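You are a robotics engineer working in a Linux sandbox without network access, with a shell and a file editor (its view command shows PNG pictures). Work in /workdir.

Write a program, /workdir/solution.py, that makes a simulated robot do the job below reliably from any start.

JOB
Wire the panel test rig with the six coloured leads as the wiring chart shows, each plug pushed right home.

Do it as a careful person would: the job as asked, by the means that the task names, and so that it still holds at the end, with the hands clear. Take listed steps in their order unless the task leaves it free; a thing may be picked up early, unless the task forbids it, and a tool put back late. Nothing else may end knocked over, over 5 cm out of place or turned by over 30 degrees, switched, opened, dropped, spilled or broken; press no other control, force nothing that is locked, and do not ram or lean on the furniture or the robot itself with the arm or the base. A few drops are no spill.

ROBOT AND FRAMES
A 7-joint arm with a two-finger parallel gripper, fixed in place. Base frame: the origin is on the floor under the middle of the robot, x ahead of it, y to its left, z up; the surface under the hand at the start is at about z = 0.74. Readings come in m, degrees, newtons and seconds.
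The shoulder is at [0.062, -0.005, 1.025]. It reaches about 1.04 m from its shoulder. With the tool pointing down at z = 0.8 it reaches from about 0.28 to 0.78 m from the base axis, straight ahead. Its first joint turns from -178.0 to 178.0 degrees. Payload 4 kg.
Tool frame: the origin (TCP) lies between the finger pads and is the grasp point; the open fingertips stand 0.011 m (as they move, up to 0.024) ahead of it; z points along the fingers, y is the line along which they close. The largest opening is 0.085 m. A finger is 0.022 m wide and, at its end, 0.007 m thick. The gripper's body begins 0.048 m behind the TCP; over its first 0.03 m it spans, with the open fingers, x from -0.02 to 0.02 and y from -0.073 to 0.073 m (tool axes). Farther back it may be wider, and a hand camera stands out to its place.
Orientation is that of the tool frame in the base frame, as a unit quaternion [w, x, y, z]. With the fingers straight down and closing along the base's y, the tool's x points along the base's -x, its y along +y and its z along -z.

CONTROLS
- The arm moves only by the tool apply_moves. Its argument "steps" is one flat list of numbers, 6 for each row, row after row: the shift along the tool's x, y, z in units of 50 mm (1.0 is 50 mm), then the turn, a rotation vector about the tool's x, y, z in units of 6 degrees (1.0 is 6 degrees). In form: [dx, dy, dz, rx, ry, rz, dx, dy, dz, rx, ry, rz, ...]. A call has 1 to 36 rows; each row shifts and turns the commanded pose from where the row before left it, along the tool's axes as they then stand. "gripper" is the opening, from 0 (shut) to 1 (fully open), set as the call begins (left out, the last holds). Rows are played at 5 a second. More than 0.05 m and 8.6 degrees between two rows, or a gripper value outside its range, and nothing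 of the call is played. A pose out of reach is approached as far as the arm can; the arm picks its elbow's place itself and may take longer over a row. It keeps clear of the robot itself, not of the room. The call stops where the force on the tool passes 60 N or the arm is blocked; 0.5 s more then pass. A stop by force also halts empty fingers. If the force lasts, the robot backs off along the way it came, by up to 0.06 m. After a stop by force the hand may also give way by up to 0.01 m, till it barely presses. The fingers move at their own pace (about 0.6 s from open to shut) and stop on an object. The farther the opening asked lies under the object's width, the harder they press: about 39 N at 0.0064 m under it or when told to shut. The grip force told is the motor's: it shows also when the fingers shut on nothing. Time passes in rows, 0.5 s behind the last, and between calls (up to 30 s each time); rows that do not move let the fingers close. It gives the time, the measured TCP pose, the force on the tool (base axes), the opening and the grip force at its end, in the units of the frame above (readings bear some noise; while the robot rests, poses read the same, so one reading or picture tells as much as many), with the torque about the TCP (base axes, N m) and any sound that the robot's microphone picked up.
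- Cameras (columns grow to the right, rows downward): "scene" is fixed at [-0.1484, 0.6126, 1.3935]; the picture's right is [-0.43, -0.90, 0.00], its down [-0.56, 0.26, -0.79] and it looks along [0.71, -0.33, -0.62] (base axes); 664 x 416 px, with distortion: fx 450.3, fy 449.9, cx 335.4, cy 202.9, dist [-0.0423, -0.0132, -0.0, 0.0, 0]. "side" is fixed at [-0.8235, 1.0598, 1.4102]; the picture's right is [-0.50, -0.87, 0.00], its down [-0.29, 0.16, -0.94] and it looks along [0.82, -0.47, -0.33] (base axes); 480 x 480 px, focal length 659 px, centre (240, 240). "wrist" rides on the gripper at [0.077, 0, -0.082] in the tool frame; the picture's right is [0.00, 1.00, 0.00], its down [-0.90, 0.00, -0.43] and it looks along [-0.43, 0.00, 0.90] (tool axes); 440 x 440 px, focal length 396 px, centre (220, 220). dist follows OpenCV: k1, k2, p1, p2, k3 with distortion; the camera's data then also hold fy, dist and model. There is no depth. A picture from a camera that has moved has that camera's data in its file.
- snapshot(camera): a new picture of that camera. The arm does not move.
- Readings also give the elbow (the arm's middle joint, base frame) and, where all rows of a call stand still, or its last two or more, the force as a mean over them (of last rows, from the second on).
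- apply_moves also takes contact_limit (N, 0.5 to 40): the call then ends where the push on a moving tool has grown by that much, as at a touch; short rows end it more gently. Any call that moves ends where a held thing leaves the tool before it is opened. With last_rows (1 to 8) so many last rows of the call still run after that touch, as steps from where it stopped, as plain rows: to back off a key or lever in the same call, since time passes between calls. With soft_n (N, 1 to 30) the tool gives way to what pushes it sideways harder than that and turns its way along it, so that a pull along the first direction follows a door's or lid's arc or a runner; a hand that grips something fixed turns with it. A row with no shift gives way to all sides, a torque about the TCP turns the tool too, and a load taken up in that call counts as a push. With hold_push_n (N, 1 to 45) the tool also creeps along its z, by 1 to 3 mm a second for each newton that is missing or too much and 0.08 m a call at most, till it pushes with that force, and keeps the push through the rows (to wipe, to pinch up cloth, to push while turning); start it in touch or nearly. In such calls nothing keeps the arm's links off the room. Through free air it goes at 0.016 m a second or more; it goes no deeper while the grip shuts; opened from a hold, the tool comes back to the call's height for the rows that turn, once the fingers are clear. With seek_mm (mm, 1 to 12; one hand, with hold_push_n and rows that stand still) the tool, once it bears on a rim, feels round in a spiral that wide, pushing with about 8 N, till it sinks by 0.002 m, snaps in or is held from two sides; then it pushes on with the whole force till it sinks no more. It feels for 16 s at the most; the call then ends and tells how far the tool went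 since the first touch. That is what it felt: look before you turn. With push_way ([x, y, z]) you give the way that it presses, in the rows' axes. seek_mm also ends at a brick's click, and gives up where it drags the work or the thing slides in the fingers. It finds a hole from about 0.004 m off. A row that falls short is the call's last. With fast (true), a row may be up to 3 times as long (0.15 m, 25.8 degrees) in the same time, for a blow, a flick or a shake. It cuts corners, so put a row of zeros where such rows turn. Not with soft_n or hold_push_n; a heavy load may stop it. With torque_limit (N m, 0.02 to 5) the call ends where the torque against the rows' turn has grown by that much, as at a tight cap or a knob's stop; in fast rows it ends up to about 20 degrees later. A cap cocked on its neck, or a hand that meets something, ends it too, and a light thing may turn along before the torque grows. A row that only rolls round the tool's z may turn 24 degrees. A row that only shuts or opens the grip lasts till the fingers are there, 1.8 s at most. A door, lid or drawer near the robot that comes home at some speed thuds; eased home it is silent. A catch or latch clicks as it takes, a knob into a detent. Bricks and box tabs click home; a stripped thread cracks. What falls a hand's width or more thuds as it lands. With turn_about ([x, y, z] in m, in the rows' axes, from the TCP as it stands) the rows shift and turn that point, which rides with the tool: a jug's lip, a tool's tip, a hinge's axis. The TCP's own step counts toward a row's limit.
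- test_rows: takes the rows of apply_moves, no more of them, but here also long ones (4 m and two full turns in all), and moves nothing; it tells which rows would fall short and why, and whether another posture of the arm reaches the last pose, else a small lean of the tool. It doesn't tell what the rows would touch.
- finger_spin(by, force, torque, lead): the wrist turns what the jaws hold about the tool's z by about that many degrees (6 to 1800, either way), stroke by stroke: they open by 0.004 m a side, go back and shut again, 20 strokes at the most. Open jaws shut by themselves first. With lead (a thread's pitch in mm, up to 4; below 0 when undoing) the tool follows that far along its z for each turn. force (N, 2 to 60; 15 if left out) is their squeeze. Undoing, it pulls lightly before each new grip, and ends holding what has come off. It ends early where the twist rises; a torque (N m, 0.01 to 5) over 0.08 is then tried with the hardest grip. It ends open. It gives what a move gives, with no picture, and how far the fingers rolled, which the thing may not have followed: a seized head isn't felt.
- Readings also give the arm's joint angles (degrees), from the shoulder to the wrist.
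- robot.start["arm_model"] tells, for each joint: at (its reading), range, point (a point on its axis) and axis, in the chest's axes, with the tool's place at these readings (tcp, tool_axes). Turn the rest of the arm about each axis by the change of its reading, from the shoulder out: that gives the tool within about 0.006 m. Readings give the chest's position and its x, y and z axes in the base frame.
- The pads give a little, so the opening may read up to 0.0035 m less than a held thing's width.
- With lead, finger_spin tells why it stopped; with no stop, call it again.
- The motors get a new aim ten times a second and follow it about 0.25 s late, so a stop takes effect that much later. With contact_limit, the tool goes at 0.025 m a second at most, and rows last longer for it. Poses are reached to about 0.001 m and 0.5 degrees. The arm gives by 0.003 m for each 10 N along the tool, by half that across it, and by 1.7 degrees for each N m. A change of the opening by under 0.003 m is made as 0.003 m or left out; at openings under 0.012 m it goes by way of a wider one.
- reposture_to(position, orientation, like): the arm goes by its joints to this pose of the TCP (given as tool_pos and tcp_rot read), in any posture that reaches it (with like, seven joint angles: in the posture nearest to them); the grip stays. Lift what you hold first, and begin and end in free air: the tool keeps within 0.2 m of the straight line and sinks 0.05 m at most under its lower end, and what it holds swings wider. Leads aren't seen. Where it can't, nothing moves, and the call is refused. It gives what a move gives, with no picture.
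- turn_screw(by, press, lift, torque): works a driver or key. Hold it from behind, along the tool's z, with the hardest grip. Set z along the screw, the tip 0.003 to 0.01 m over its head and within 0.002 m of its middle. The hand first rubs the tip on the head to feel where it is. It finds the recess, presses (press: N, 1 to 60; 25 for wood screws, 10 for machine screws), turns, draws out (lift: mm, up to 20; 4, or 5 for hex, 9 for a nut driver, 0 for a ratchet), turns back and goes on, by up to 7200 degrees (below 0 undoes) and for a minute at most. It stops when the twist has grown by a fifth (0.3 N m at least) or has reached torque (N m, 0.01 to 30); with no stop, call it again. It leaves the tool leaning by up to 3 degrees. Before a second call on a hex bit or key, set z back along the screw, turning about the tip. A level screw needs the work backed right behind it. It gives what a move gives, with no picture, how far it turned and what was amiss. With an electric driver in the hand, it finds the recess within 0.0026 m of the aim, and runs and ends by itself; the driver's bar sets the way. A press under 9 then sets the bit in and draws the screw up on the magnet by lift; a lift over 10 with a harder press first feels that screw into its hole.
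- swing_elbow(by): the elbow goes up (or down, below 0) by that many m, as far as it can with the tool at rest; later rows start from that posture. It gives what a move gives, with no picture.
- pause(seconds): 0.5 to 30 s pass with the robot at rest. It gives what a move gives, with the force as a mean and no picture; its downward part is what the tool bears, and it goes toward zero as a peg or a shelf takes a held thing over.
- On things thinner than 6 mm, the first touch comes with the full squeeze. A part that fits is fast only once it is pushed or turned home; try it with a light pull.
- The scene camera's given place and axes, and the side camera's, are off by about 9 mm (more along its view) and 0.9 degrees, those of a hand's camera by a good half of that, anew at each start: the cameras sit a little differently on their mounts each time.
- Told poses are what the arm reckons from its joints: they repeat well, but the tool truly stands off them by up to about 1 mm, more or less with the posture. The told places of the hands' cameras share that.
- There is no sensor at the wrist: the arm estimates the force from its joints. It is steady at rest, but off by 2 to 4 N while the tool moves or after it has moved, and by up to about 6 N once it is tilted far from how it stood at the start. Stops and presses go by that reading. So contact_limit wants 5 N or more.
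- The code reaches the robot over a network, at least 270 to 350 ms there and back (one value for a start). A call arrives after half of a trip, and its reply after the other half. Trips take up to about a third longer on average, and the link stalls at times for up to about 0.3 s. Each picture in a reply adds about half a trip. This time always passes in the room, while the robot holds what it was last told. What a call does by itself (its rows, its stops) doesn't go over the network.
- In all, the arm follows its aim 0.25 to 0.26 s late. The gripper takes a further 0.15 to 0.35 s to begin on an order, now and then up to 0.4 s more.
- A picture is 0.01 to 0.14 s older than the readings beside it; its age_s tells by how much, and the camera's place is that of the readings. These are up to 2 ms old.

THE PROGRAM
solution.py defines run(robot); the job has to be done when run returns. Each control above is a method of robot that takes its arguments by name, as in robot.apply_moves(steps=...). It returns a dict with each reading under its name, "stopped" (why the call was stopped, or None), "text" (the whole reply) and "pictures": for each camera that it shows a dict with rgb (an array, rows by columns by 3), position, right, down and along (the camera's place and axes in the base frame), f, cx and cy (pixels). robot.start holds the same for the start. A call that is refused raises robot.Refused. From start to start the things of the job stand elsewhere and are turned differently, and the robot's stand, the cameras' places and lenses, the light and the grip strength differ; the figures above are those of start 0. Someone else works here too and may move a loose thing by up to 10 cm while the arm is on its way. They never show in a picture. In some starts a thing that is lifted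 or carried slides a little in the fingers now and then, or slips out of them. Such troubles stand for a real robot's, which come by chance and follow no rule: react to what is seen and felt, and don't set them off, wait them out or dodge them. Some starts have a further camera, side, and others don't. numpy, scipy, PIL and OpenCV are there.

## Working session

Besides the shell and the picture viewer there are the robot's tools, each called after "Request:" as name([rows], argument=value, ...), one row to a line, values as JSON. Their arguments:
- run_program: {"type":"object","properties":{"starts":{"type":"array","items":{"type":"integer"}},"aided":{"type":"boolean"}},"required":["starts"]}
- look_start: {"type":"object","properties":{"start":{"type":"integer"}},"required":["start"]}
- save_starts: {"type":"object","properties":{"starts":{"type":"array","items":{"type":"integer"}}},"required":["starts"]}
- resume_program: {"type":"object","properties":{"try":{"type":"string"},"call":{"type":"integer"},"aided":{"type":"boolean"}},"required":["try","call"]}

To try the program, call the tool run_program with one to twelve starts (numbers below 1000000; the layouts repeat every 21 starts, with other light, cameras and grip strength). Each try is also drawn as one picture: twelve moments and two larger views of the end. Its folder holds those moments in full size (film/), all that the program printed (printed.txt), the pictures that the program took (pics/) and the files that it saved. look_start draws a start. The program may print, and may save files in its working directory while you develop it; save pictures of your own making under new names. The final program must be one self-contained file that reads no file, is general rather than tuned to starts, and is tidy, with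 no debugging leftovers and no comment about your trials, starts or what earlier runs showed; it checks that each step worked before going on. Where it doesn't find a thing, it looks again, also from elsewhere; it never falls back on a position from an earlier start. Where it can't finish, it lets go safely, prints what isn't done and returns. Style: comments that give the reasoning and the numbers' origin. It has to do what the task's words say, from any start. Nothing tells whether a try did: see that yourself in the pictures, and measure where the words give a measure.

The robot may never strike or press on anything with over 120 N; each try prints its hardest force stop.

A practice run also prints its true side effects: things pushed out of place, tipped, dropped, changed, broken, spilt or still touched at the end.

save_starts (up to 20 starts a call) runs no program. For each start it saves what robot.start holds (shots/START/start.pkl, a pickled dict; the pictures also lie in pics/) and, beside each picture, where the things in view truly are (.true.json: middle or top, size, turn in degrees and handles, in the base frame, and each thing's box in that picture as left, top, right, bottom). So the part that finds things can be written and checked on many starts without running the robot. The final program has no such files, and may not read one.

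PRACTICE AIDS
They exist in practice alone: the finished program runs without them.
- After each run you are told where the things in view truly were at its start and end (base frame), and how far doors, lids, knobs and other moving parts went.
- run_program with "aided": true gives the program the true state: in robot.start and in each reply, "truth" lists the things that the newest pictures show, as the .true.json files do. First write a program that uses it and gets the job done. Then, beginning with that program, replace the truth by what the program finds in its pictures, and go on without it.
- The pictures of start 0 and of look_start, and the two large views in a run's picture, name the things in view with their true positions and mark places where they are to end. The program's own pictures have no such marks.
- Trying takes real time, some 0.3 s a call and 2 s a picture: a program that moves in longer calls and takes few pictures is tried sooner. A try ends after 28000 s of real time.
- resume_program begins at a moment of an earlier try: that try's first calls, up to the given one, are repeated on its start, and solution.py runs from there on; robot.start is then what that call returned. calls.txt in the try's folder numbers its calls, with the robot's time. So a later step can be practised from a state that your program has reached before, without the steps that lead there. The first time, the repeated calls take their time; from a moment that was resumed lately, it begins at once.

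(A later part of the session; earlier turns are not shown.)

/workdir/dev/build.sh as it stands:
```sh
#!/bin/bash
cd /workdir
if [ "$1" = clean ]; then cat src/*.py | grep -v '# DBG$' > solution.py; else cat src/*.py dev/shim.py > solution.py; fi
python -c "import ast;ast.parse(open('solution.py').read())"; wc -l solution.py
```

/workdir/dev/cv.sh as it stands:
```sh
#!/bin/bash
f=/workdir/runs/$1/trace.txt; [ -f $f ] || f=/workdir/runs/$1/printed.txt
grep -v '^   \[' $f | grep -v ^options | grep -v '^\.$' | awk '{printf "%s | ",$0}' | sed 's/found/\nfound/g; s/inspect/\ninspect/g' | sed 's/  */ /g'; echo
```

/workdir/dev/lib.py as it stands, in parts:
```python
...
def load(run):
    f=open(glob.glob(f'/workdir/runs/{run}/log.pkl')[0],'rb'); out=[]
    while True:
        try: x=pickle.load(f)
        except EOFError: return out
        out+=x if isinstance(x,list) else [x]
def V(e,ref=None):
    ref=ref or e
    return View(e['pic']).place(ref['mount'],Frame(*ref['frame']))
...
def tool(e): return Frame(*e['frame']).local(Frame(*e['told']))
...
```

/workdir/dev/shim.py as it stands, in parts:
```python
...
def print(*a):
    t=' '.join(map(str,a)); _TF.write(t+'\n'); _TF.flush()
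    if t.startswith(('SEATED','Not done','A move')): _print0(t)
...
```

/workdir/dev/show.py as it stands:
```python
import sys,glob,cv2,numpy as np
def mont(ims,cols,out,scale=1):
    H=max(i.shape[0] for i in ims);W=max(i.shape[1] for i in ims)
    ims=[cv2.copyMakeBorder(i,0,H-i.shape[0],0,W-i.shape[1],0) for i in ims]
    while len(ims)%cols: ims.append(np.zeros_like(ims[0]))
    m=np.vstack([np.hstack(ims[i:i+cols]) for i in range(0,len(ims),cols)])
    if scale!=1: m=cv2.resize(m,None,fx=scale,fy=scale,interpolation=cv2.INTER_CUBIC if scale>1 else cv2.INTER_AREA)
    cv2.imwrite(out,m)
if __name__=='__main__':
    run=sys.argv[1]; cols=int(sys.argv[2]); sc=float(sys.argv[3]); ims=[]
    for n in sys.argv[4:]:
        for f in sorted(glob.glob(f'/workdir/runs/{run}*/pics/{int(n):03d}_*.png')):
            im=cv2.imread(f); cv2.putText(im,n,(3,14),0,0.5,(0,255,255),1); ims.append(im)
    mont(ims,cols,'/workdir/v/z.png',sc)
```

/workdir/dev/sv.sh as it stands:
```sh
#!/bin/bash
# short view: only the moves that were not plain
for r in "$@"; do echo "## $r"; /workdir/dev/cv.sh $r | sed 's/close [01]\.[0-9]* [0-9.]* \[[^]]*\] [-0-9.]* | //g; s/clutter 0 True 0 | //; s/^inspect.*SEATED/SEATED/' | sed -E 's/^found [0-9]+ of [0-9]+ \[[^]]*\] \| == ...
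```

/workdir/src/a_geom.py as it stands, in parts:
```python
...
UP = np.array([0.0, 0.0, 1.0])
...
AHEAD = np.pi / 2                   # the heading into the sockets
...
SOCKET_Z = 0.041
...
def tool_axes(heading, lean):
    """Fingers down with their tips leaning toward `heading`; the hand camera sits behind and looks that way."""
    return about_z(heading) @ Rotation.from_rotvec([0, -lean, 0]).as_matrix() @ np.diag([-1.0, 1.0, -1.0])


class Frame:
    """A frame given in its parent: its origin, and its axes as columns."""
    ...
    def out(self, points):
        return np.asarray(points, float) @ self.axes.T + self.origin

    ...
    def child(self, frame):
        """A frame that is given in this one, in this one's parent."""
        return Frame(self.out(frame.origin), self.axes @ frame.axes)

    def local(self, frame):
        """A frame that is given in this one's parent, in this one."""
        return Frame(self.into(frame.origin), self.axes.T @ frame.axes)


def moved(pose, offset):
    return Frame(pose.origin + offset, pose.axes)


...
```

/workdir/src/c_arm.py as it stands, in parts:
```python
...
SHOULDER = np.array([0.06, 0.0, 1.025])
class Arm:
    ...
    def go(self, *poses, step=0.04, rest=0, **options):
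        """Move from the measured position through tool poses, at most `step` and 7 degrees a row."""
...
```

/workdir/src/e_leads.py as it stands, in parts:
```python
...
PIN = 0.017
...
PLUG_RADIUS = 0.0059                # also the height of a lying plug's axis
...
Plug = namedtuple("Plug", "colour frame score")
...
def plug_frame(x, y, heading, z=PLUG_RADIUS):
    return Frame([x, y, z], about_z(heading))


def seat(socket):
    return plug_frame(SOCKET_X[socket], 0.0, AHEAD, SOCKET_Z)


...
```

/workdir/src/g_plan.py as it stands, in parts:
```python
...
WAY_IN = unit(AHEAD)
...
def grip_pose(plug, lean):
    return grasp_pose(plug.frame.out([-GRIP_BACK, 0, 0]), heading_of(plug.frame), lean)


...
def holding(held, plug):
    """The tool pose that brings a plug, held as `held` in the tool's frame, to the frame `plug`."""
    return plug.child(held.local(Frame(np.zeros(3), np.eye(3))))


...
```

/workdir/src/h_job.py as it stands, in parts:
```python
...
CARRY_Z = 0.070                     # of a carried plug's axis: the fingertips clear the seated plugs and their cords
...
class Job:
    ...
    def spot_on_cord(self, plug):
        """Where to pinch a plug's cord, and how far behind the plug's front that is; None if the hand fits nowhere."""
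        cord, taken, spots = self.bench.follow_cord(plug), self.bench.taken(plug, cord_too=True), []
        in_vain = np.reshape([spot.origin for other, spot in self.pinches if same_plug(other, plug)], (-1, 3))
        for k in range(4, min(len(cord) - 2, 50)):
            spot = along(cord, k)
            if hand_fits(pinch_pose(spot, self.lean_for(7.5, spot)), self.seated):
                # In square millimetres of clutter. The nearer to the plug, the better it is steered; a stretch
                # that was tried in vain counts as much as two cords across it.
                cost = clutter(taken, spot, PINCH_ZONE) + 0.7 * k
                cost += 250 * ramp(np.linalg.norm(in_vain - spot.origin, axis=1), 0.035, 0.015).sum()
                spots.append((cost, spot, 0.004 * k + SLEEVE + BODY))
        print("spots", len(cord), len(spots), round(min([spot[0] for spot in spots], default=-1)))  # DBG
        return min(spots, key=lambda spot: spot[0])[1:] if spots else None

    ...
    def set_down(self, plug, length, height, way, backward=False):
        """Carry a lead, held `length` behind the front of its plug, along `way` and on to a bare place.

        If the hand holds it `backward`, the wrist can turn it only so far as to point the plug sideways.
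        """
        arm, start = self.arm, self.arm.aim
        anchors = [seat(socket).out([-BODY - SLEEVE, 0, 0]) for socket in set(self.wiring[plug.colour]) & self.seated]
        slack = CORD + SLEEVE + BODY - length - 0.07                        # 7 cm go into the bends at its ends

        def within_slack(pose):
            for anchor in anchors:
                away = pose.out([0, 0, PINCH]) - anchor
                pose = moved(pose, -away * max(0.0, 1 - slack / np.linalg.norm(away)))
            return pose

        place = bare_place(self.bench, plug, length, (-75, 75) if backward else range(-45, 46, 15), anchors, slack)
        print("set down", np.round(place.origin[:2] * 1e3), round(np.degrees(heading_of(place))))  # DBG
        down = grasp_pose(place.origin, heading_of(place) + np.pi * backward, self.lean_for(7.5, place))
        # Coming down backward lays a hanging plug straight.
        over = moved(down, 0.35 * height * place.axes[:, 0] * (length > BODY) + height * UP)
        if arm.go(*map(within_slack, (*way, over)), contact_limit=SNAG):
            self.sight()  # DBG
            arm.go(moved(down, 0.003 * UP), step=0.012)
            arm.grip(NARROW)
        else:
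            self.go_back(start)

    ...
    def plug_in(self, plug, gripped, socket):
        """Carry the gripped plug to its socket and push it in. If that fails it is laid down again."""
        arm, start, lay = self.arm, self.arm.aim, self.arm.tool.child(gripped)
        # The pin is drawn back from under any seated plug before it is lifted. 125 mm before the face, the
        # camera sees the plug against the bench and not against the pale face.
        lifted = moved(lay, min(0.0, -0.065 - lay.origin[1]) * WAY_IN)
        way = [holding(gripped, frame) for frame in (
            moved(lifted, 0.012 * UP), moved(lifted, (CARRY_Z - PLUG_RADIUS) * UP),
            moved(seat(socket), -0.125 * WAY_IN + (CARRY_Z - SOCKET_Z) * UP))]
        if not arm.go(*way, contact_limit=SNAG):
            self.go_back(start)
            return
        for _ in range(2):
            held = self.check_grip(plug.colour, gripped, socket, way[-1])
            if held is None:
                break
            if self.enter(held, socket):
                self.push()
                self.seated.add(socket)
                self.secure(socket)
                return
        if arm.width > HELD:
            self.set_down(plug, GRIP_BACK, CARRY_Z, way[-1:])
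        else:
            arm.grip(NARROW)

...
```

```bash
cd /workdir && python - <<'E'
def sub(f,a,b):
    s=open(f).read(); assert s.count(a)==1,(f,a,s.count(a))
    open(f,'w').write(s.replace(a,b))
f='src/h_job.py'
sub(f,'''        # The pin is drawn back from under any seated plug before it is lifted. 125 mm before the face, the
        # camera sees the plug against the bench and not against the pale face.
        lifted = moved(lay, min(0.0, -0.065 - lay.origin[1]) * WAY_IN)
        way = [holding(gripped, frame) for frame in (
            moved(lifted, 0.012 * UP), moved(lifted, (CARRY_Z - PLUG_RADIUS) * UP),
            moved(seat(socket), -0.125 * WAY_IN + (CARRY_Z - SOCKET_Z) * UP))]
''','''        # The pin is drawn back from under any seated plug before it is lifted.
        drawn = moved(lay, min(0.0, -0.065 - lay.origin[1]) * WAY_IN)
        way = [holding(gripped, moved(drawn, height * UP)) for height in (0.012, CARRY_Z - PLUG_RADIUS)]
        # 125 mm before the face and leaning only 10 degrees, the camera sees the whole plug against the bench.
        # Against the pale face, the print would pass for the end of a white one.
        before = holding(gripped, moved(seat(socket), -0.125 * WAY_IN + (CARRY_Z - SOCKET_Z) * UP))
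        way.append(Frame(before.origin, tool_axes(AHEAD, np.radians(10))))
''')
sub(f,'''        for k in range(4, min(len(cord) - 2, 50)):
''','''        # Held more than 18 cm from this plug, a lead whose other plug is seated has no slack left to be laid out.
        for k in range(4, min(len(cord) - 2, 36)):
''')
sub(f,'''            arm.go(moved(down, 0.003 * UP), step=0.012)
''','''            arm.go(within_slack(moved(down, 0.003 * UP)), step=0.012)
''')
E
dev/build.sh; cat > /tmp/c.py <<'E'
exec(open('/workdir/dev/lib.py').read())
for run in ('022_start110','022_start113','020_start104'):
    log=load(run); e=log[-1]; rig=Frame(*e['frame']); cam=tool(e).local(V(e).pose)
    for lean in (15,20,25):
        p=Plug('white',plug_frame(0.5,-0.1,AHEAD),1); t=grip_pose(p,np.radians(lean)); g=t.local(p.frame)
        b=holding(g,moved(seat(11),-0.125*WAY_IN+(CARRY_Z-SOCKET_Z)*UP)); out=[]
        for pose in (b,Frame(b.origin,tool_axes(AHEAD,np.radians(10)))):
            eye=pose.child(cam).origin; fr=pose.child(g).out([0,0,PLUG_RADIUS])
            out+= [round(1e3*(fr[1]+(fr[1]-eye[1])*fr[2]/(eye[2]-fr[2]))), round(float(np.linalg.norm(rig.out(pose.out([0,0,-0.31]))-SHOULDER)),3)]
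        print(run,lean,'behind the plug (mm past face), stretch: old/new',out,'tip z',round(pose.child(g).out([PIN,0,0])[2],3))
E
python /tmp/c.py
```

```text
1474 solution.py
022_start110 15 behind the plug (mm past face), stretch: old/new [10, 0.637, -19, 0.654] tip z 0.066
022_start110 20 behind the plug (mm past face), stretch: old/new [36, 0.62, -27, 0.653] tip z 0.063
022_start110 25 behind the plug (mm past face), stretch: old/new [71, 0.604, -35, 0.652] tip z 0.059
022_start113 15 behind the plug (mm past face), stretch: old/new [20, 0.595, -11, 0.616] tip z 0.066
022_start113 20 behind the plug (mm past face), stretch: old/new [49, 0.575, -20, 0.614] tip z 0.063
022_start113 25 behind the plug (mm past face), stretch: old/new [89, 0.555, -29, 0.613] tip z 0.059
020_start104 15 behind the plug (mm past face), stretch: old/new [-5, 0.561, -30, 0.58] tip z 0.066
020_start104 20 behind the plug (mm past face), stretch: old/new [17, 0.541, -37, 0.579] tip z 0.063
020_start104 25 behind the plug (mm past face), stretch: old/new [46, 0.523, -45, 0.578] tip z 0.059
```

Request:
run_program(starts=[113,118,110,120,121,122,123,124,125,126], aided=false)

```text
start 113: the program ran to its end; ended at 862 s after 473 calls; force stops 0; side effects: none; picture: runs/023_start113/film.png
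truly, at the start (base frame, m): red test lead middle [0.304, 0.381, 0.743]; red plug middle [0.409, 0.458, 0.746], turned -64.0 degrees; red plug middle [0.426, 0.395, 0.746], turned -68.0 degrees; black test lead middle [0.287, 0.404, 0.745]; black plug middle [0.294, 0.53, 0.746], turned -23.0 degrees; black plug middle [0.381, 0.5, 0.746], turned -28.0 degrees; blue test lead middle [0.408, 0.269, 0.743]; blue plug middle [0.481, 0.372, 0.746], turned -51.0 degrees; blue plug middle [0.523, 0.321, 0.746], turned -51.0 degrees; yellow test lead middle [0.564, 0.146, 0.743]; yellow plug middle [0.644, 0.246, 0.746], turned -55.0 degrees; yellow plug middle [0.682, 0.191, 0.746], turned -55.0 degrees; white test lead middle [0.69, -0.035, 0.743]; white plug middle [0.712, 0.09, 0.746], turned -25.0 degrees; white plug middle [0.771, 0.062, 0.746], turned -25.0 degrees; green test lead middle [0.514, 0.214, 0.743]
truly, at the end (base frame, m): red test lead middle [0.362, 0.443, 0.759]; red plug middle [0.396, 0.575, 0.782], turned -45.0 degrees; red plug middle [0.492, 0.478, 0.782], turned -45.0 degrees; black test lead middle [0.405, 0.425, 0.762]; black plug middle [0.521, 0.45, 0.782], turned -45.0 degrees; black plug middle [0.427, 0.544, 0.782], turned -45.0 degrees; blue test lead middle [0.553, 0.27, 0.764]; blue plug middle [0.549, 0.422, 0.782], turned -45.0 degrees; blue plug middle [0.717, 0.254, 0.782], turned -45.0 degrees; yellow test lead middle [0.57, 0.265, 0.762]; yellow plug middle [0.685, 0.285, 0.782], turned -45.0 degrees; yellow plug middle [0.577, 0.393, 0.782], turned -45.0 degrees; white test lead middle [0.642, 0.201, 0.772]; white plug middle [0.801, 0.169, 0.782], turned -45.0 degrees; white plug middle [0.606, 0.365, 0.782], turned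 -45.0 degrees; green test lead middle [0.616, 0.2, 0.76]
SEATED 12
rss 387 MB

start 118: the program ran to its end; ended at 964 s after 523 calls; force stops 0; side effects: none; picture: runs/023_start118/film.png
truly, at the start (base frame, m): red test lead middle [0.344, 0.253, 0.743]; red plug middle [0.408, 0.362, 0.746], turned -45.0 degrees; red plug middle [0.454, 0.315, 0.746], turned -45.0 degrees; black test lead middle [0.207, 0.36, 0.743]; black plug middle [0.276, 0.466, 0.746], turned -48.0 degrees; black plug middle [0.32, 0.417, 0.746], turned -48.0 degrees; blue test lead middle [0.341, 0.2, 0.744]; blue plug middle [0.405, 0.31, 0.746], turned -45.0 degrees; blue plug middle [0.451, 0.263, 0.746], turned -45.0 degrees; yellow test lead middle [0.405, 0.072, 0.744]; yellow plug middle [0.473, 0.188, 0.746], turned -41.0 degrees; yellow plug middle [0.509, 0.13, 0.746], turned -44.0 degrees; white test lead middle [0.648, -0.048, 0.743]; white plug middle [0.686, 0.073, 0.746], turned -33.0 degrees; white plug middle [0.742, 0.037, 0.746], turned -33.0 degrees; green test lead middle [0.451, 0.135, 0.743]
truly, at the end (base frame, m): red test lead middle [0.33, 0.357, 0.762]; red plug middle [0.325, 0.504, 0.782], turned -45.0 degrees; red plug middle [0.422, 0.408, 0.782], turned -45.0 degrees; black test lead middle [0.312, 0.355, 0.76]; black plug middle [0.356, 0.473, 0.782], turned -45.0 degrees; black plug middle [0.45, 0.379, 0.782], turned -45.0 degrees; blue test lead middle [0.477, 0.23, 0.767]; blue plug middle [0.478, 0.351, 0.782], turned -45.0 degrees; blue plug middle [0.646, 0.184, 0.782], turned -46.0 degrees; yellow test lead middle [0.476, 0.191, 0.762]; yellow plug middle [0.506, 0.323, 0.782], turned -45.0 degrees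; yellow plug middle [0.615, 0.215, 0.782], turned -45.0 degrees; white test lead middle [0.572, 0.135, 0.771]; white plug middle [0.731, 0.099, 0.782], turned -45.0 degrees; white plug middle [0.535, 0.294, 0.782], turned -45.0 degrees; green test lead middle [0.55, 0.121, 0.76]
SEATED 12
rss 367 MB

start 110: the program ran to its end; ended at 1549 s after 861 calls; force stops 0; side effects: none; picture: runs/023_start110/film.png
truly, at the start (base frame, m): red test lead middle [0.362, 0.264, 0.743]; red plug middle [0.44, 0.364, 0.746], turned -53.0 degrees; red plug middle [0.48, 0.311, 0.746], turned -53.0 degrees; black test lead middle [0.296, 0.335, 0.743]; black plug middle [0.323, 0.459, 0.746], turned -27.0 degrees; black plug middle [0.381, 0.429, 0.746], turned -27.0 degrees; blue test lead middle [0.469, 0.119, 0.743]; blue plug middle [0.491, 0.244, 0.746], turned -25.0 degrees; blue plug middle [0.551, 0.216, 0.746], turned -28.0 degrees; yellow test lead middle [0.597, 0.029, 0.743]; yellow plug middle [0.688, 0.117, 0.746], turned -61.0 degrees; yellow plug middle [0.72, 0.059, 0.746], turned -61.0 degrees; white test lead middle [0.653, -0.105, 0.743]; white plug middle [0.724, 0.001, 0.746], turned -49.0 degrees; white plug middle [0.767, -0.049, 0.746], turned -49.0 degrees; green test lead middle [0.527, 0.116, 0.744]
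truly, at the end (base frame, m): red test lead middle [0.402, 0.333, 0.761]; red plug middle [0.431, 0.469, 0.782], turned -45.0 degrees; red plug middle [0.528, 0.372, 0.782], turned -45.0 degrees; black test lead middle [0.427, 0.306, 0.763]; black plug middle [0.462, 0.438, 0.782], turned -45.0 degrees; black plug middle [0.556, 0.344, 0.782], turned -45.0 degrees; blue test lead middle [0.598, 0.155, 0.76]; blue plug middle [0.584, 0.316, 0.782], turned -45.0 degrees; blue plug middle [0.752, 0.148, 0.782], turned -45.0 degrees; yellow test lead middle [0.653, 0.176, 0.77]; yellow plug middle [0.721, 0.179, 0.782], turned 135.0 degrees; yellow plug middle [0.613, 0.287, 0.782], turned -45.0 degrees; white test lead middle [0.667, 0.107, 0.769]; white plug middle [0.836, 0.063, 0.782], turned -46.0 degrees; white plug middle [0.641, 0.259, 0.782], turned -45.0 degrees; green test lead middle [0.65, 0.099, 0.76]
SEATED 12
rss 455 MB

start 120: the program ran to its end; ended at 1096 s after 582 calls; force stops 0; side effects: none; picture: runs/023_start120/film.png
truly, at the start (base frame, m): red test lead middle [0.348, -0.041, 0.743]; red plug middle [0.471, -0.008, 0.746], turned -90.0 degrees; red plug middle [0.471, -0.074, 0.746], turned -90.0 degrees; black test lead middle [0.378, 0.175, 0.743]; black plug middle [0.498, 0.136, 0.746], turned -123.0 degrees; black plug middle [0.462, 0.081, 0.746], turned -123.0 degrees; blue test lead middle [0.343, -0.149, 0.743]; blue plug middle [0.465, -0.116, 0.746], turned -90.0 degrees; blue plug middle [0.465, -0.182, 0.746], turned -90.0 degrees; yellow test lead middle [0.296, -0.314, 0.744]; yellow plug middle [0.414, -0.267, 0.746], turned -84.0 degrees; yellow plug middle [0.422, -0.333, 0.746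], turned -84.0 degrees; white test lead middle [0.367, -0.486, 0.743]; white plug middle [0.49, -0.457, 0.746], turned -92.0 degrees; white plug middle [0.488, -0.523, 0.746], turned -92.0 degrees; green test lead middle [0.362, -0.271, 0.743]
truly, at the end (base frame, m): red test lead middle [0.42, 0.002, 0.76]; red plug middle [0.536, 0.077, 0.782], turned -90.0 degrees; red plug middle [0.536, -0.06, 0.782], turned -90.0 degrees; black test lead middle [0.418, -0.035, 0.763]; black plug middle [0.536, 0.033, 0.782], turned -90.0 degrees; black plug middle [0.536, -0.1, 0.782], turned -90.0 degrees; blue test lead middle [0.437, -0.253, 0.771]; blue plug middle [0.536, -0.377, 0.782], turned -90.0 degrees; blue plug middle [0.536, -0.14, 0.782], turned -90.0 degrees; yellow test lead middle [0.422, -0.267, 0.759]; yellow plug middle [0.536, -0.18, 0.782], turned -90.0 degrees; yellow plug middle [0.536, -0.333, 0.782], turned -90.0 degrees; white test lead middle [0.44, -0.363, 0.764]; white plug middle [0.537, -0.22, 0.782], turned -90.0 degrees; white plug middle [0.536, -0.497, 0.782], turned -90.0 degrees; green test lead middle [0.452, -0.364, 0.767]
SEATED 12
rss 378 MB

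start 121: the program ran to its end; ended at 1191 s after 648 calls; force stops 0; side effects: none; picture: runs/023_start121/film.png
truly, at the start (base frame, m): red test lead middle [0.216, 0.29, 0.744]; red plug middle [0.308, 0.374, 0.746], turned -58.0 degrees; red plug middle [0.343, 0.317, 0.746], turned -64.0 degrees; black test lead middle [0.192, 0.337, 0.744]; black plug middle [0.241, 0.455, 0.746], turned -34.0 degrees; black plug middle [0.286, 0.416, 0.746], turned -38.0 degrees; blue test lead middle [0.308, 0.191, 0.743]; blue plug middle [0.382, 0.298, 0.746], turned -45.0 degrees; blue plug middle [0.418, 0.245, 0.746], turned -51.0 degrees; yellow test lead middle [0.508, 0.089, 0.743]; yellow plug middle [0.588, 0.187, 0.746], turned -54.0 degrees; yellow plug middle [0.626, 0.134, 0.746], turned -54.0 degrees; white test lead middle [0.628, -0.072, 0.743]; white plug middle [0.675, 0.045, 0.746], turned -37.0 degrees; white plug middle [0.728, 0.006, 0.746], turned -37.0 degrees; green test lead middle [0.408, 0.163, 0.743]
truly, at the end (base frame, m): red test lead middle [0.289, 0.377, 0.76]; red plug middle [0.325, 0.504, 0.782], turned -45.0 degrees; red plug middle [0.422, 0.408, 0.782], turned -45.0 degrees; black test lead middle [0.334, 0.354, 0.762]; black plug middle [0.45, 0.379, 0.782], turned -45.0 degrees; black plug middle [0.356, 0.473, 0.782], turned -45.0 degrees; blue test lead middle [0.5, 0.205, 0.774]; blue plug middle [0.646, 0.184, 0.782], turned -45.0 degrees; blue plug middle [0.478, 0.351, 0.782], turned -45.0 degrees; yellow test lead middle [0.505, 0.175, 0.77]; yellow plug middle [0.506, 0.322, 0.782], turned -45.0 degrees; yellow plug middle [0.615, 0.215, 0.782], turned -45.0 degrees; white test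 lead middle [0.573, 0.134, 0.771]; white plug middle [0.731, 0.099, 0.782], turned -45.0 degrees; white plug middle [0.535, 0.294, 0.782], turned -45.0 degrees; green test lead middle [0.542, 0.136, 0.759]
SEATED 12
rss 456 MB

start 122: the program ran to its end; ended at 900 s after 496 calls; force stops 0; side effects: none; picture: runs/023_start122/film.png
truly, at the start (base frame, m): red test lead middle [0.33, 0.244, 0.743]; red plug middle [0.411, 0.342, 0.746], turned -55.0 degrees; red plug middle [0.449, 0.288, 0.746], turned -55.0 degrees; black test lead middle [0.218, 0.336, 0.743]; black plug middle [0.307, 0.426, 0.746], turned -60.0 degrees; black plug middle [0.341, 0.369, 0.746], turned -60.0 degrees; blue test lead middle [0.395, 0.109, 0.744]; blue plug middle [0.457, 0.223, 0.746], turned -43.0 degrees; blue plug middle [0.502, 0.171, 0.746], turned -44.0 degrees; yellow test lead middle [0.534, -0.041, 0.743]; yellow plug middle [0.611, 0.06, 0.746], turned -52.0 degrees; yellow plug middle [0.651, 0.007, 0.746], turned -52.0 degrees; white test lead middle [0.668, -0.055, 0.743]; white plug middle [0.704, 0.072, 0.746], turned -43.0 degrees; white plug middle [0.752, 0.027, 0.746], turned -43.0 degrees; green test lead middle [0.481, 0.11, 0.743]
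truly, at the end (base frame, m): red test lead middle [0.367, 0.298, 0.761]; red plug middle [0.396, 0.434, 0.782], turned -45.0 degrees; red plug middle [0.492, 0.337, 0.782], turned -45.0 degrees; black test lead middle [0.392, 0.27, 0.763]; black plug middle [0.427, 0.403, 0.782], turned -45.0 degrees; black plug middle [0.521, 0.309, 0.782], turned -45.0 degrees; blue test lead middle [0.583, 0.119, 0.768]; blue plug middle [0.549, 0.28, 0.782], turned -45.0 degrees; blue plug middle [0.717, 0.113, 0.782], turned 135.0 degrees; yellow test lead middle [0.546, 0.121, 0.759]; yellow plug middle [0.577, 0.252, 0.782], turned -45.0 degrees; yellow plug middle [0.685, 0.144, 0.782], turned -45.0 degrees; white test lead middle [0.642, 0.054, 0.762]; white plug middle [0.606, 0.224, 0.782], turned -45.0 degrees; white plug middle [0.801, 0.028, 0.782], turned -45.0 degrees; green test lead middle [0.621, 0.05, 0.76]
SEATED 12
rss 367 MB

start 123: the program ran to its end; ended at 796 s after 450 calls; force stops 0; side effects: none; picture: runs/023_start123/film.png
truly, at the start (base frame, m): red test lead middle [0.322, 0.261, 0.759]; red plug middle [0.367, 0.376, 0.746], turned 158.0 degrees; red plug middle [0.413, 0.34, 0.746], turned 135.0 degrees; black test lead middle [0.235, 0.344, 0.743]; black plug middle [0.237, 0.471, 0.746], turned -16.0 degrees; black plug middle [0.301, 0.452, 0.746], turned -18.0 degrees; blue test lead middle [0.371, 0.24, 0.743]; blue plug middle [0.446, 0.341, 0.746], turned -52.0 degrees; blue plug middle [0.487, 0.289, 0.746], turned -52.0 degrees; yellow test lead middle [0.516, 0.095, 0.743]; yellow plug middle [0.599, 0.19, 0.746], turned -56.0 degrees; yellow plug middle [0.636, 0.136, 0.746], turned -56.0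 degrees; white test lead middle [0.584, -0.017, 0.743]; white plug middle [0.647, 0.093, 0.746], turned -45.0 degrees; white plug middle [0.694, 0.046, 0.746], turned -45.0 degrees; green test lead middle [0.437, 0.168, 0.743]
truly, at the end (base frame, m): red test lead middle [0.331, 0.405, 0.77]; red plug middle [0.36, 0.54, 0.782], turned 135.0 degrees; red plug middle [0.457, 0.443, 0.782], turned -45.0 degrees; black test lead middle [0.367, 0.389, 0.764]; black plug middle [0.485, 0.415, 0.782], turned -45.0 degrees; black plug middle [0.391, 0.509, 0.782], turned -45.0 degrees; blue test lead middle [0.518, 0.234, 0.765]; blue plug middle [0.514, 0.386, 0.782], turned -45.0 degrees; blue plug middle [0.681, 0.219, 0.782], turned -45.0 degrees; yellow test lead middle [0.534, 0.229, 0.762]; yellow plug middle [0.65, 0.25, 0.782], turned -45.0 degrees; yellow plug middle [0.542, 0.358, 0.782], turned -45.0 degrees; white test lead middle [0.6, 0.161, 0.767]; white plug middle [0.57, 0.33, 0.782], turned -45.0 degrees; white plug middle [0.766, 0.134, 0.782], turned -45.0 degrees; green test lead middle [0.581, 0.162, 0.762]
SEATED 12
rss 369 MB

start 124: the program ran to its end; ended at 1205 s after 671 calls; force stops 0; side effects: none; picture: runs/023_start124/film.png
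truly, at the start (base frame, m): red test lead middle [0.319, 0.398, 0.744]; red plug middle [0.429, 0.473, 0.746], turned -64.0 degrees; red plug middle [0.434, 0.416, 0.746], turned -58.0 degrees; black test lead middle [0.27, 0.433, 0.744]; black plug middle [0.282, 0.558, 0.746], turned -21.0 degrees; black plug middle [0.344, 0.538, 0.746], turned -22.0 degrees; blue test lead middle [0.407, 0.283, 0.743]; blue plug middle [0.481, 0.385, 0.746], turned -51.0 degrees; blue plug middle [0.523, 0.334, 0.746], turned -51.0 degrees; yellow test lead middle [0.583, 0.104, 0.744]; yellow plug middle [0.63, 0.219, 0.746], turned -38.0 degrees; yellow plug middle [0.686, 0.182, 0.746], turned -36.0 degrees; white test lead middle [0.573, 0.036, 0.743]; white plug middle [0.675, 0.106, 0.746], turned -75.0 degrees; white plug middle [0.705, 0.039, 0.746], turned -72.0 degrees; green test lead middle [0.51, 0.172, 0.743]
truly, at the end (base frame, m): red test lead middle [0.379, 0.451, 0.777]; red plug middle [0.492, 0.478, 0.782], turned 135.0 degrees; red plug middle [0.396, 0.575, 0.782], turned -44.0 degrees; black test lead middle [0.394, 0.415, 0.76]; black plug middle [0.427, 0.544, 0.782], turned -45.0 degrees; black plug middle [0.52, 0.45, 0.782], turned -45.0 degrees; blue test lead middle [0.561, 0.275, 0.77]; blue plug middle [0.717, 0.254, 0.782], turned -45.0 degrees; blue plug middle [0.549, 0.422, 0.782], turned -45.0 degrees; yellow test lead middle [0.559, 0.252, 0.758]; yellow plug middle [0.577, 0.393, 0.782], turned -45.0 degrees; yellow plug middle [0.686, 0.285, 0.782], turned -45.0 degrees; white test lead middle [0.637, 0.202, 0.772]; white plug middle [0.801, 0.169, 0.782], turned -45.0 degrees; white plug middle [0.606, 0.365, 0.782], turned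 -45.0 degrees; green test lead middle [0.613, 0.208, 0.766]
SEATED 12
rss 458 MB

start 125: the program ran to its end; ended at 871 s after 496 calls; force stops 0; side effects: none; picture: runs/023_start125/film.png
truly, at the start (base frame, m): red test lead middle [0.31, 0.304, 0.744]; red plug middle [0.375, 0.414, 0.746], turned -38.0 degrees; red plug middle [0.418, 0.368, 0.746], turned -46.0 degrees; black test lead middle [0.245, 0.319, 0.744]; black plug middle [0.253, 0.446, 0.746], turned -19.0 degrees; black plug middle [0.315, 0.425, 0.746], turned -20.0 degrees; blue test lead middle [0.374, 0.244, 0.743]; blue plug middle [0.453, 0.343, 0.746], turned -54.0 degrees; blue plug middle [0.492, 0.289, 0.746], turned -54.0 degrees; yellow test lead middle [0.508, 0.061, 0.743]; yellow plug middle [0.573, 0.175, 0.746], turned -41.0 degrees; yellow plug middle [0.612, 0.124, 0.746], turned -44.0 degrees; white test lead middle [0.601, 0.016, 0.743]; white plug middle [0.705, 0.086, 0.746], turned -70.0 degrees; white plug middle [0.727, 0.024, 0.746], turned -73.0 degrees; green test lead middle [0.508, 0.166, 0.743]
truly, at the end (base frame, m): red test lead middle [0.328, 0.405, 0.762]; red plug middle [0.36, 0.54, 0.782], turned -44.0 degrees; red plug middle [0.457, 0.443, 0.782], turned -45.0 degrees; black test lead middle [0.373, 0.386, 0.764]; black plug middle [0.485, 0.415, 0.782], turned -45.0 degrees; black plug middle [0.391, 0.509, 0.782], turned -45.0 degrees; blue test lead middle [0.521, 0.231, 0.762]; blue plug middle [0.514, 0.386, 0.782], turned -45.0 degrees; blue plug middle [0.681, 0.219, 0.782], turned -45.0 degrees; yellow test lead middle [0.545, 0.22, 0.764]; yellow plug middle [0.65, 0.25, 0.782], turned -45.0 degrees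; yellow plug middle [0.542, 0.358, 0.782], turned -45.0 degrees; white test lead middle [0.606, 0.165, 0.774]; white plug middle [0.766, 0.134, 0.782], turned -45.0 degrees; white plug middle [0.57, 0.33, 0.782], turned -45.0 degrees; green test lead middle [0.584, 0.161, 0.762]
SEATED 12
rss 379 MB

start 126: the program ran to its end; ended at 950 s after 497 calls; force stops 0; side effects: none; picture: runs/023_start126/film.png
truly, at the start (base frame, m): red test lead middle [0.391, 0.349, 0.743]; red plug middle [0.429, 0.47, 0.746], turned -32.0 degrees; red plug middle [0.485, 0.435, 0.746], turned -32.0 degrees; black test lead middle [0.24, 0.423, 0.743]; black plug middle [0.281, 0.543, 0.746], turned -34.0 degrees; black plug middle [0.336, 0.506, 0.746], turned -34.0 degrees; blue test lead middle [0.454, 0.27, 0.743]; blue plug middle [0.503, 0.387, 0.746], turned -38.0 degrees; blue plug middle [0.555, 0.347, 0.746], turned -38.0 degrees; yellow test lead middle [0.624, 0.112, 0.743]; yellow plug middle [0.649, 0.236, 0.746], turned -27.0 degrees; yellow plug middle [0.708, 0.206, 0.746], turned -27.0 degrees; white test lead middle [0.692, -0.049, 0.743]; white plug middle [0.691, 0.078, 0.746], turned -15.0 degrees; white plug middle [0.755, 0.062, 0.746], turned -15.0 degrees; green test lead middle [0.439, 0.182, 0.744]
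truly, at the end (base frame, m): red test lead middle [0.366, 0.44, 0.761]; red plug middle [0.396, 0.575, 0.782], turned -45.0 degrees; red plug middle [0.492, 0.478, 0.782], turned -45.0 degrees; black test lead middle [0.391, 0.412, 0.763]; black plug middle [0.427, 0.544, 0.782], turned -45.0 degrees; black plug middle [0.521, 0.45, 0.782], turned -45.0 degrees; blue test lead middle [0.551, 0.28, 0.767]; blue plug middle [0.549, 0.422, 0.782], turned -45.0 degrees; blue plug middle [0.716, 0.254, 0.782], turned -46.0 degrees; yellow test lead middle [0.572, 0.282, 0.774]; yellow plug middle [0.686, 0.285, 0.782], turned 135.0 degrees; yellow plug middle [0.577, 0.394, 0.782], turned 135.0 degrees; white test lead middle [0.634, 0.212, 0.769]; white plug middle [0.801, 0.169, 0.782], turned -46.0 degrees; white plug middle [0.606, 0.365, 0.782], turned -45.0 degrees; green test lead middle [0.642, 0.206, 0.767]
SEATED 12
rss 377 MB
```

```bash
cd /workdir && sed -i "s/s\/clutter 0 True 0 | \/\/;/s\/clutter 0 True 0 | \/\/; s\/grip check True [^|]*| \/\/g;/" dev/sv.sh && dev/sv.sh 023_start{113,118,110,120,121,122,123,124,125,126} | cut -c1-330
python - <<'E'
import glob,re,numpy as np,collections
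for runs in (('019','020','022'),('023',)):
    d=collections.defaultdict(list); snaps=collections.Counter()
    for r in runs:
        for f in glob.glob(f'/workdir/runs/{r}_*/trace.txt'):
            for m in open(f).read().split('=== take ')[1:]:
                for h in re.finditer(r'held ([\d.]+) \[\s*(\S+)\s+(\S+)\s+(\S+?)\s*\] (\S+)',m): d[m.split()[0]].append([float(x) for x in h.groups()])
                s=re.search(r'\nsnap (\d+)',m)
                if s: snaps[s[1]]+=1
                if 'shove width' in m: snaps['shove']+=1
                if m.count('\ndepth')>1: snaps['seek']+=1
    print(runs,dict(snaps))
    for c,v in sorted(d.items()):
        v=np.array(v); print('  ',c,len(v),'clarity mean %.2f min %.2f'%(v[:,0].mean(),v[:,0].min()),'z mean %.1f max %.1f'%(v[:,3].mean(),v[:,3].max()),'pitch mean %.1f sd %.1f'%(v[:,4].mean(),v[:,4].std()))
E
```

```text
## 023_start113
white>11 green>10 green>7 blue>4 black>1 yellow>8 blue>9 
found 5 of 5 [] | === take red [ 144. -100.] 47 -> 0 | clutter 117 True 0 | spots 53 32 3 | dig out red length 54 [ 107. -140.] 49 | cord width 0.0028 | set down [ 14. -164.] 90 | 
red>0 red>2 yellow>5 white>6 black>3 
SEATED 12 | 
## 023_start118
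white>11 
found 11 of 11 [] | === take green [367. -45.] 96 -> 10 | held 0.82 [ 3.1 0.8 -1.2] -2.4 -10.3 | depth [529.7 -9.3 40.6] | snap 25 | gap 10 -0.94 0.79 | 
yellow>8 green>7 black>1 red>0 red>2 blue>4 blue>9 
found 3 of 3 [0.81] | === take black [ 60. -64.] 97 -> 3 | clutter 3 True 0 | held 0.91 [0.4 0.8 0.4] -2.5 -7.6 | depth [176.9 -11.8 41. ] | snap 20 | gap 3 -1.15 0.94 | 
found 2 of 2 [0.81] | === take yellow [351. -69.] 109 -> 5 | clutter 828 True 0 | spots 96 32 62 | dig out yellow length 178 [ 446. -215.] 158 | cord width 0.0032 | set down [ 377. -206.] 135 | 
found 2 of 2 [0.88] | === take yellow [394. -47.] 68 -> 5 | clutter 387 True 0 | spots 94 32 13 | dig out yellow length 110 [ 363. -154.] 100 | cord width 0.002 | set down [ 411. -263.] 135 | 
found 2 of 2 [] | === take yellow [ 365. -103.] 85 -> 5 | clutter 807 True 1 | spots 95 32 4 | dig out yellow length 62 [ 359. -163.] 83 | cord width 0.0036 | set down [ 326. -247.] 90 | 
yellow>5 white>6 
SEATED 12 | 
## 023_start110
green>7 blue>4 red>2 black>3 red>0 white>11 green>10 yellow>8 black>1 
found 3 of 3 [] | === take blue [312. -87.] 126 -> 9 | clutter 145 True 0 | spots 27 21 73 | dig out blue length 58 [ 347. -138.] 112 | cord width 0.0031 | set down [ 295. -168.] 90 | go back 0.0031 | 
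found 3 of 3 [] | === take yellow [497. -88.] 76 -> 5 | clutter 540 True 0 | spots 94 32 6 | dig out yellow length 70 [ 480. -155.] 72 | cord width 0.0031 | set down [ 657. -180.] 90 | go back 0.0031 | 
found 3 of 3 [] | === take blue [325. -89.] 125 -> 9 | clutter 239 True 1 | spots 21 15 240 | dig out blue length 86 [ 365. -166.] 94 | cord width 0.0035 | set down [ 297. -196.] 90 | go back 0.0035 | 
found 3 of 3 [] | === take yellow [497. -62.] 55 -> 5 | clutter 510 True 1 | spots 7 1 209 | dig out yellow length 54 [ 481. -112.] 37 | cord not there | 
found 3 of 3 [] | === take yellow [498. -61.] 55 -> 5 | clutter 499 True 2 | go back 0.0117 | 
found 3 of 3 [0.87] | === take blue [331. -90.] 133 -> 9 | clutter 304 True 1 | spots 96 32 18 | dig out blue length 138 [ 350. -201.] 32 | cord width 0.0027 | set down [ 304. -248.] 90 | 
blue>9 white>6 
found 1 of 1 [0.86] | === take yellow [502. -45.] 67 -> 5 | clutter 626 True 2 | go back 0.0121 | 
found 1 of 1 [0.78] | === take yellow [ 396. -188.] -164 -> 5 | not there | 
found 1 of 1 [0.78] | === take yellow [508. -73.] 37 -> 5 | clutter 561 True 4 | spots 81 32 18 | dig out yellow length 138 [ 470. -191.] 46 | cord not there | 
found 1 of 1 [0.77] | === take yellow [ 396. -188.] -164 -> 5 | not there | 
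found 1 of 1 [0.77] | === take yellow [507. -73.] 37 -> 5 | clutter 572 True 5 | go back 0.0027 | 
found 1 of 1 [] | === take yellow [391. -32.] 104 -> 5 | clutter 68 False 0 | spots 51 32 81 | dig out yellow length 54 [409. -84.] 131 | cord width 0.0039 | set down [ 212. -194.] 90 | go back 0.0039 | 
found 1 of 1 [] | === take yellow [384. -33.] 111 -> 5 | clutter 22 False 1 | spots 35 29 289 | dig out yellow length 54 [406. -83.] 132 | cord width 0.0031 | set down [ 205. -194.] 90 | go back 0.0031 | 
inspect | gap 0 -0.53 0.87 | gap 1 -0.71 0.95 | gap 2 -0.09 0.87 | gap 3 -0.12 0.93 | gap 4 -0.2 0.82 | gap 6 0.34 0.9 | gap 7 0.85 0.74 | gap 8 -0.0 0.0 | shove width 0.0 | gap 9 -0.8 0.82 | gap 10 0.56 0.78 | gap 11 -0.35 0.9 | 
found 2 of 2 [0.85, 0.8] | === take yellow [374. -35.] 115 -> 5 | clutter 422 True 1 | spots 2 0 -1 | held 0.81 [-1.5 -0.2 -0.2] 1.1 -5.9 | depth [257.4 -8. 39.9] | snap 20 | gap 5 0.04 0.85 | 
found 1 of 1 [] | === take yellow [ 218. -106.] 167 -> 8 | clutter 4 True 0 | held 0.78 [ 0.8 0.2 -0.1] 0.3 -8.8 | depth [409.6 -6.3 41.7] | snap 16 | gap 8 -0.23 0.87 | 
SEATED 12 | 
## 023_start120
yellow>8 red>2 white>11 blue>4 yellow>5 green>7 white>6 
found 5 of 5 [] | === take green [374. -49.] 100 -> 10 | go back 0.0 | 
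found 5 of 5 [] | === take green [385. -53.] 97 -> 10 | clutter 107 True 0 | spots 95 32 31 | dig out green length 178 [ 359. -223.] 40 | cord width 0.0032 | set down [ 356. -234.] 60 | 
found 5 of 5 [] | === take green [ 404. -229.] -99 -> 10 | clutter 0 False 0 | spots 90 32 3 | dig out green length 54 [ 411. -176.] -87 | cord width 0.0024 | set down [ 476. -214.] 165 | 
found 5 of 5 [] | === take green [ 428. -233.] -149 -> 10 | clutter 34 False 0 | spots 92 32 3 | dig out green length 54 [ 473. -204.] -137 | cord width 0.0032 | set down [ 480. -214.] 165 | 
blue>9 black>3 red>0 black>1 
found 1 of 1 [] | === take green [ 442. -207.] 170 -> 10 | clutter 157 True 1 | spots 88 32 6 | dig out green length 70 [ 507. -213.] -127 | cord width 0.0 | 
found 1 of 1 [] | === take green [ 442. -231.] -159 -> 10 | clutter 28 True 0 | spots 10 4 3 | dig out green length 54 [ 491. -212.] -152 | cord width 0.0027 | set down [ 493. -229.] 165 | 
found 1 of 1 [] | === take green [ 445. -215.] 163 -> 10 | clutter 24 True 2 | held 0.75 [ 0.8 -0.2 -1.2] -1.7 -9.5 | depth [530.1 -9.4 41.1] | snap 20 | gap 10 -0.63 0.77 | 
SEATED 12 | 
## 023_start121
white>11 green>10 green>7 blue>4 yellow>5 white>6 black>1 
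found 5 of 5 [] | === take yellow [484. -41.] 75 -> 8 | clutter 38 True 0 | spots 42 32 47 | dig out yellow length 178 [ 408. -201.] 53 | cord width 0.0031 | set down [ 318. -206.] 45 | 
blue>9 red>2 black>3 
found 2 of 2 [0.77] | === take red [ 83. -86.] 80 -> 0 | clutter 19 True 0 | spots 95 32 14 | dig out red length 118 [ 90. -204.] 124 | cord width 0.0023 | set down [ 12. -228.] 90 | 
red>0 
found 1 of 1 [0.78] | === take yellow [ 466. -110.] 46 -> 8 | clutter 811 True 0 | spots 93 32 19 | dig out yellow length 142 [ 354. -196.] 34 | cord width 0.0023 | set down [ 387. -203.] 60 | 
found 1 of 1 [] | === take yellow [ 404. -157.] 127 -> 8 | clutter 519 True 0 | spots 31 25 4 | dig out yellow length 58 [ 434. -205.] 86 | cord width 0.0029 | set down [ 488. -226.] 75 | 
yellow>8 
SEATED 12 | 
## 023_start122
red>2 green>7 blue>4 black>3 red>0 yellow>5 black>1 
found 5 of 5 [] | === take yellow [ 484. -121.] 80 -> 8 | clutter 107 True 0 | spots 97 32 3 | dig out yellow length 54 [ 471. -174.] 57 | cord width 0.0032 | set down [ 433. -164.] 90 | 
white>11 green>10 yellow>8 
found 2 of 2 [] | === take white [472. -37.] 97 -> 6 | held 0.79 [-0. -0.3 0. ] -0.4 -8.1 | depth [296.7 -9.4 41.8] | snap 25 | gap 6 0.09 0.89 | 
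found 1 of 1 [] | === take blue [ 261. -113.] 99 -> 9 | clutter 422 True 0 | spots 96 32 9 | dig out blue length 90 [ 262. -203.] 66 | cord width 0.0028 | set down [ 222. -200.] 90 | 
blue>9 
SEATED 12 | 
## 023_start123
green>10 
found 11 of 11 [] | === take blue [202. -80.] 84 -> 4 | clutter 5 True 0 | held 0.84 [-0.9 -0.6 -0.3] 0.9 -6.2 | depth [217.4 -12.5 40.9] | snap 20 | gap 4 -0.77 0.8 | 
green>7 black>1 red>0 red>2 black>3 yellow>8 blue>9 yellow>5 white>11 white>6 
SEATED 12 | 
## 023_start124
found 12 of 12 [] | === take red [141. -84.] 76 -> 2 | held 0.86 [ 1.8 -0.4 -1.4] 0.0 -9.4 | depth [136.8 -12.2 41.1] | snap 25 | gap 2 -0.59 0.85 | 
white>11 green>10 blue>4 
found 8 of 8 [] | === take yellow [416. -87.] 99 -> 5 | held 0.77 [ 0.5 0.1 -0.1] 0.5 -8.4 | depth [257. -11.1 40.7] | snap 25 | gap 5 -0.35 0.81 | 
found 7 of 7 [] | === take green [255. -67.] 124 -> 7 | clutter 182 True 0 | spots 98 32 79 | dig out green length 54 [ 288. -114.] 130 | cord width 0.0032 | set down [ 396. -164.] 90 | 
green>7 
found 6 of 6 [] | === take yellow [489. -69.] 89 -> 8 | clutter 155 True 0 | spots 40 32 23 | dig out yellow length 170 [ 414. -209.] 27 | cord width 0.0029 | set down [ 318. -215.] 45 | 
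found 6 of 6 [] | === take yellow [418. -81.] 74 -> 8 | clutter 0 True 1 | held 0.73 [ 2.6 -0. -2.7] 7.0 -10.4 | depth [410.2 -9.3 40.8] | snap 25 | gap 8 -0.36 0.82 | 
blue>9 white>6 black>3 
found 2 of 2 [] | === take red [110. -37.] 120 -> 0 | clutter 68 False 0 | spots 41 32 32 | dig out red length 54 [139. -84.] 112 | cord width 0.0032 | set down [ 61. -149.] 90 | go back 0.0032 | 
black>1 
found 1 of 1 [] | === take red [115. -27.] 117 -> 0 | clutter 113 False 1 | spots 50 32 181 | dig out red length 154 [ 142. -174.] 76 | cord width 0.0029 | set down [ 47. -229.] 105 | go back 0.0029 | 
found 1 of 1 [0.87] | === take red [137. -34.] 103 -> 0 | clutter 140 False 0 | spots 42 32 167 | dig out red length 54 [147. -80.] 109 | cord width 0.0032 | set down [ 6. -164.] 90 | 
inspect | gap 1 -0.66 0.95 | gap 2 -0.0 0.0 | shove width 0.0 | gap 3 -0.52 0.94 | gap 4 -0.71 0.79 | gap 5 -0.02 0.82 | gap 6 -0.47 0.92 | gap 7 -0.56 0.73 | gap 8 -0.3 0.83 | gap 9 -0.55 0.79 | gap 10 -0.25 0.77 | gap 11 0.55 0.89 | 
red>2 
found 1 of 1 [] | === take red [ 50. -115.] 87 -> 0 | clutter 319 True 0 | spots 53 32 13 | dig out red length 114 [ 95. -175.] -120 | cord width 0.0032 | set down [ 93. -155.] 165 | go back 0.0032 | 
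red>0 
SEATED 12 | 
## 023_start125
red>2 white>11 green>10 blue>4 yellow>8 blue>9 black>1 black>3 yellow>5 
found 3 of 3 [] | === take red [104. -16.] 89 -> 0 | clutter 0 False 0 | spots 95 32 3 | dig out red length 54 [105. -71.] 89 | cord width 0.0024 | set down [ 24. -164.] 90 | 
red>0 
found 2 of 2 [] | === take green [310. -41.] 125 -> 7 | clutter 176 True 0 | spots 96 32 50 | dig out green length 178 [ 413. -188.] 126 | cord width 0.0024 | set down [ 617. -206.] 135 | 
green>7 white>6 
SEATED 12 | 
## 023_start126
red>2 green>7 white>11 green>10 blue>4 black>3 red>0 black>1 
found 4 of 4 [] | === take yellow [415. -61.] 109 -> 8 | clutter 247 True 0 | spots 97 32 17 | dig out yellow length 134 [ 457. -189.] 99 | cord width 0.0027 | set down [ 360. -255.] 105 | 
yellow>8 blue>9 
found 2 of 2 [] | === take yellow [492. -95.] 56 -> 5 | clutter 188 True 0 | spots 20 14 28 | dig out yellow length 54 [ 460. -141.] 47 | cord width 0.0032 | set down [ 533. -193.] 45 | 
white>6 yellow>5 
SEATED 12 | 
('019', '020', '022') {'16': 90, '20': 176, '25': 23, 'shove': 12, 'seek': 1}
   black 48 clarity mean 0.86 min 0.68 z mean -1.3 max -0.3 pitch mean -0.1 sd 1.1
   blue 48 clarity mean 0.82 min 0.77 z mean -0.8 max 0.3 pitch mean 0.0 sd 2.2
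   green 48 clarity mean 0.79 min 0.69 z mean -0.7 max 0.3 pitch mean -0.2 sd 1.4
   red 48 clarity mean 0.85 min 0.76 z mean -0.9 max 0.6 pitch mean 0.1 sd 1.8
   white 55 clarity mean 0.80 min 0.68 z mean 0.5 max 5.7 pitch mean -0.9 sd 4.5
   yellow 51 clarity mean 0.84 min 0.71 z mean -0.6 max 0.4 pitch mean 0.8 sd 2.5
('023',) {'25': 5, '20': 90, '16': 27, 'shove': 2}
   black 20 clarity mean 0.91 min 0.86 z mean -0.9 max 0.4 pitch mean 0.1 sd 1.1
   blue 20 clarity mean 0.83 min 0.80 z mean -0.5 max 1.0 pitch mean 0.0 sd 2.7
   green 20 clarity mean 0.80 min 0.75 z mean -0.8 max 0.1 pitch mean 0.1 sd 1.4
   red 21 clarity mean 0.85 min 0.80 z mean -0.9 max -0.0 pitch mean 0.5 sd 1.1
   white 20 clarity mean 0.81 min 0.76 z mean 0.0 max 1.2 pitch mean 0.3 sd 1.6
   yellow 21 clarity mean 0.77 min 0.73 z mean -0.5 max 0.0 pitch mean 0.8 sd 1.6
```

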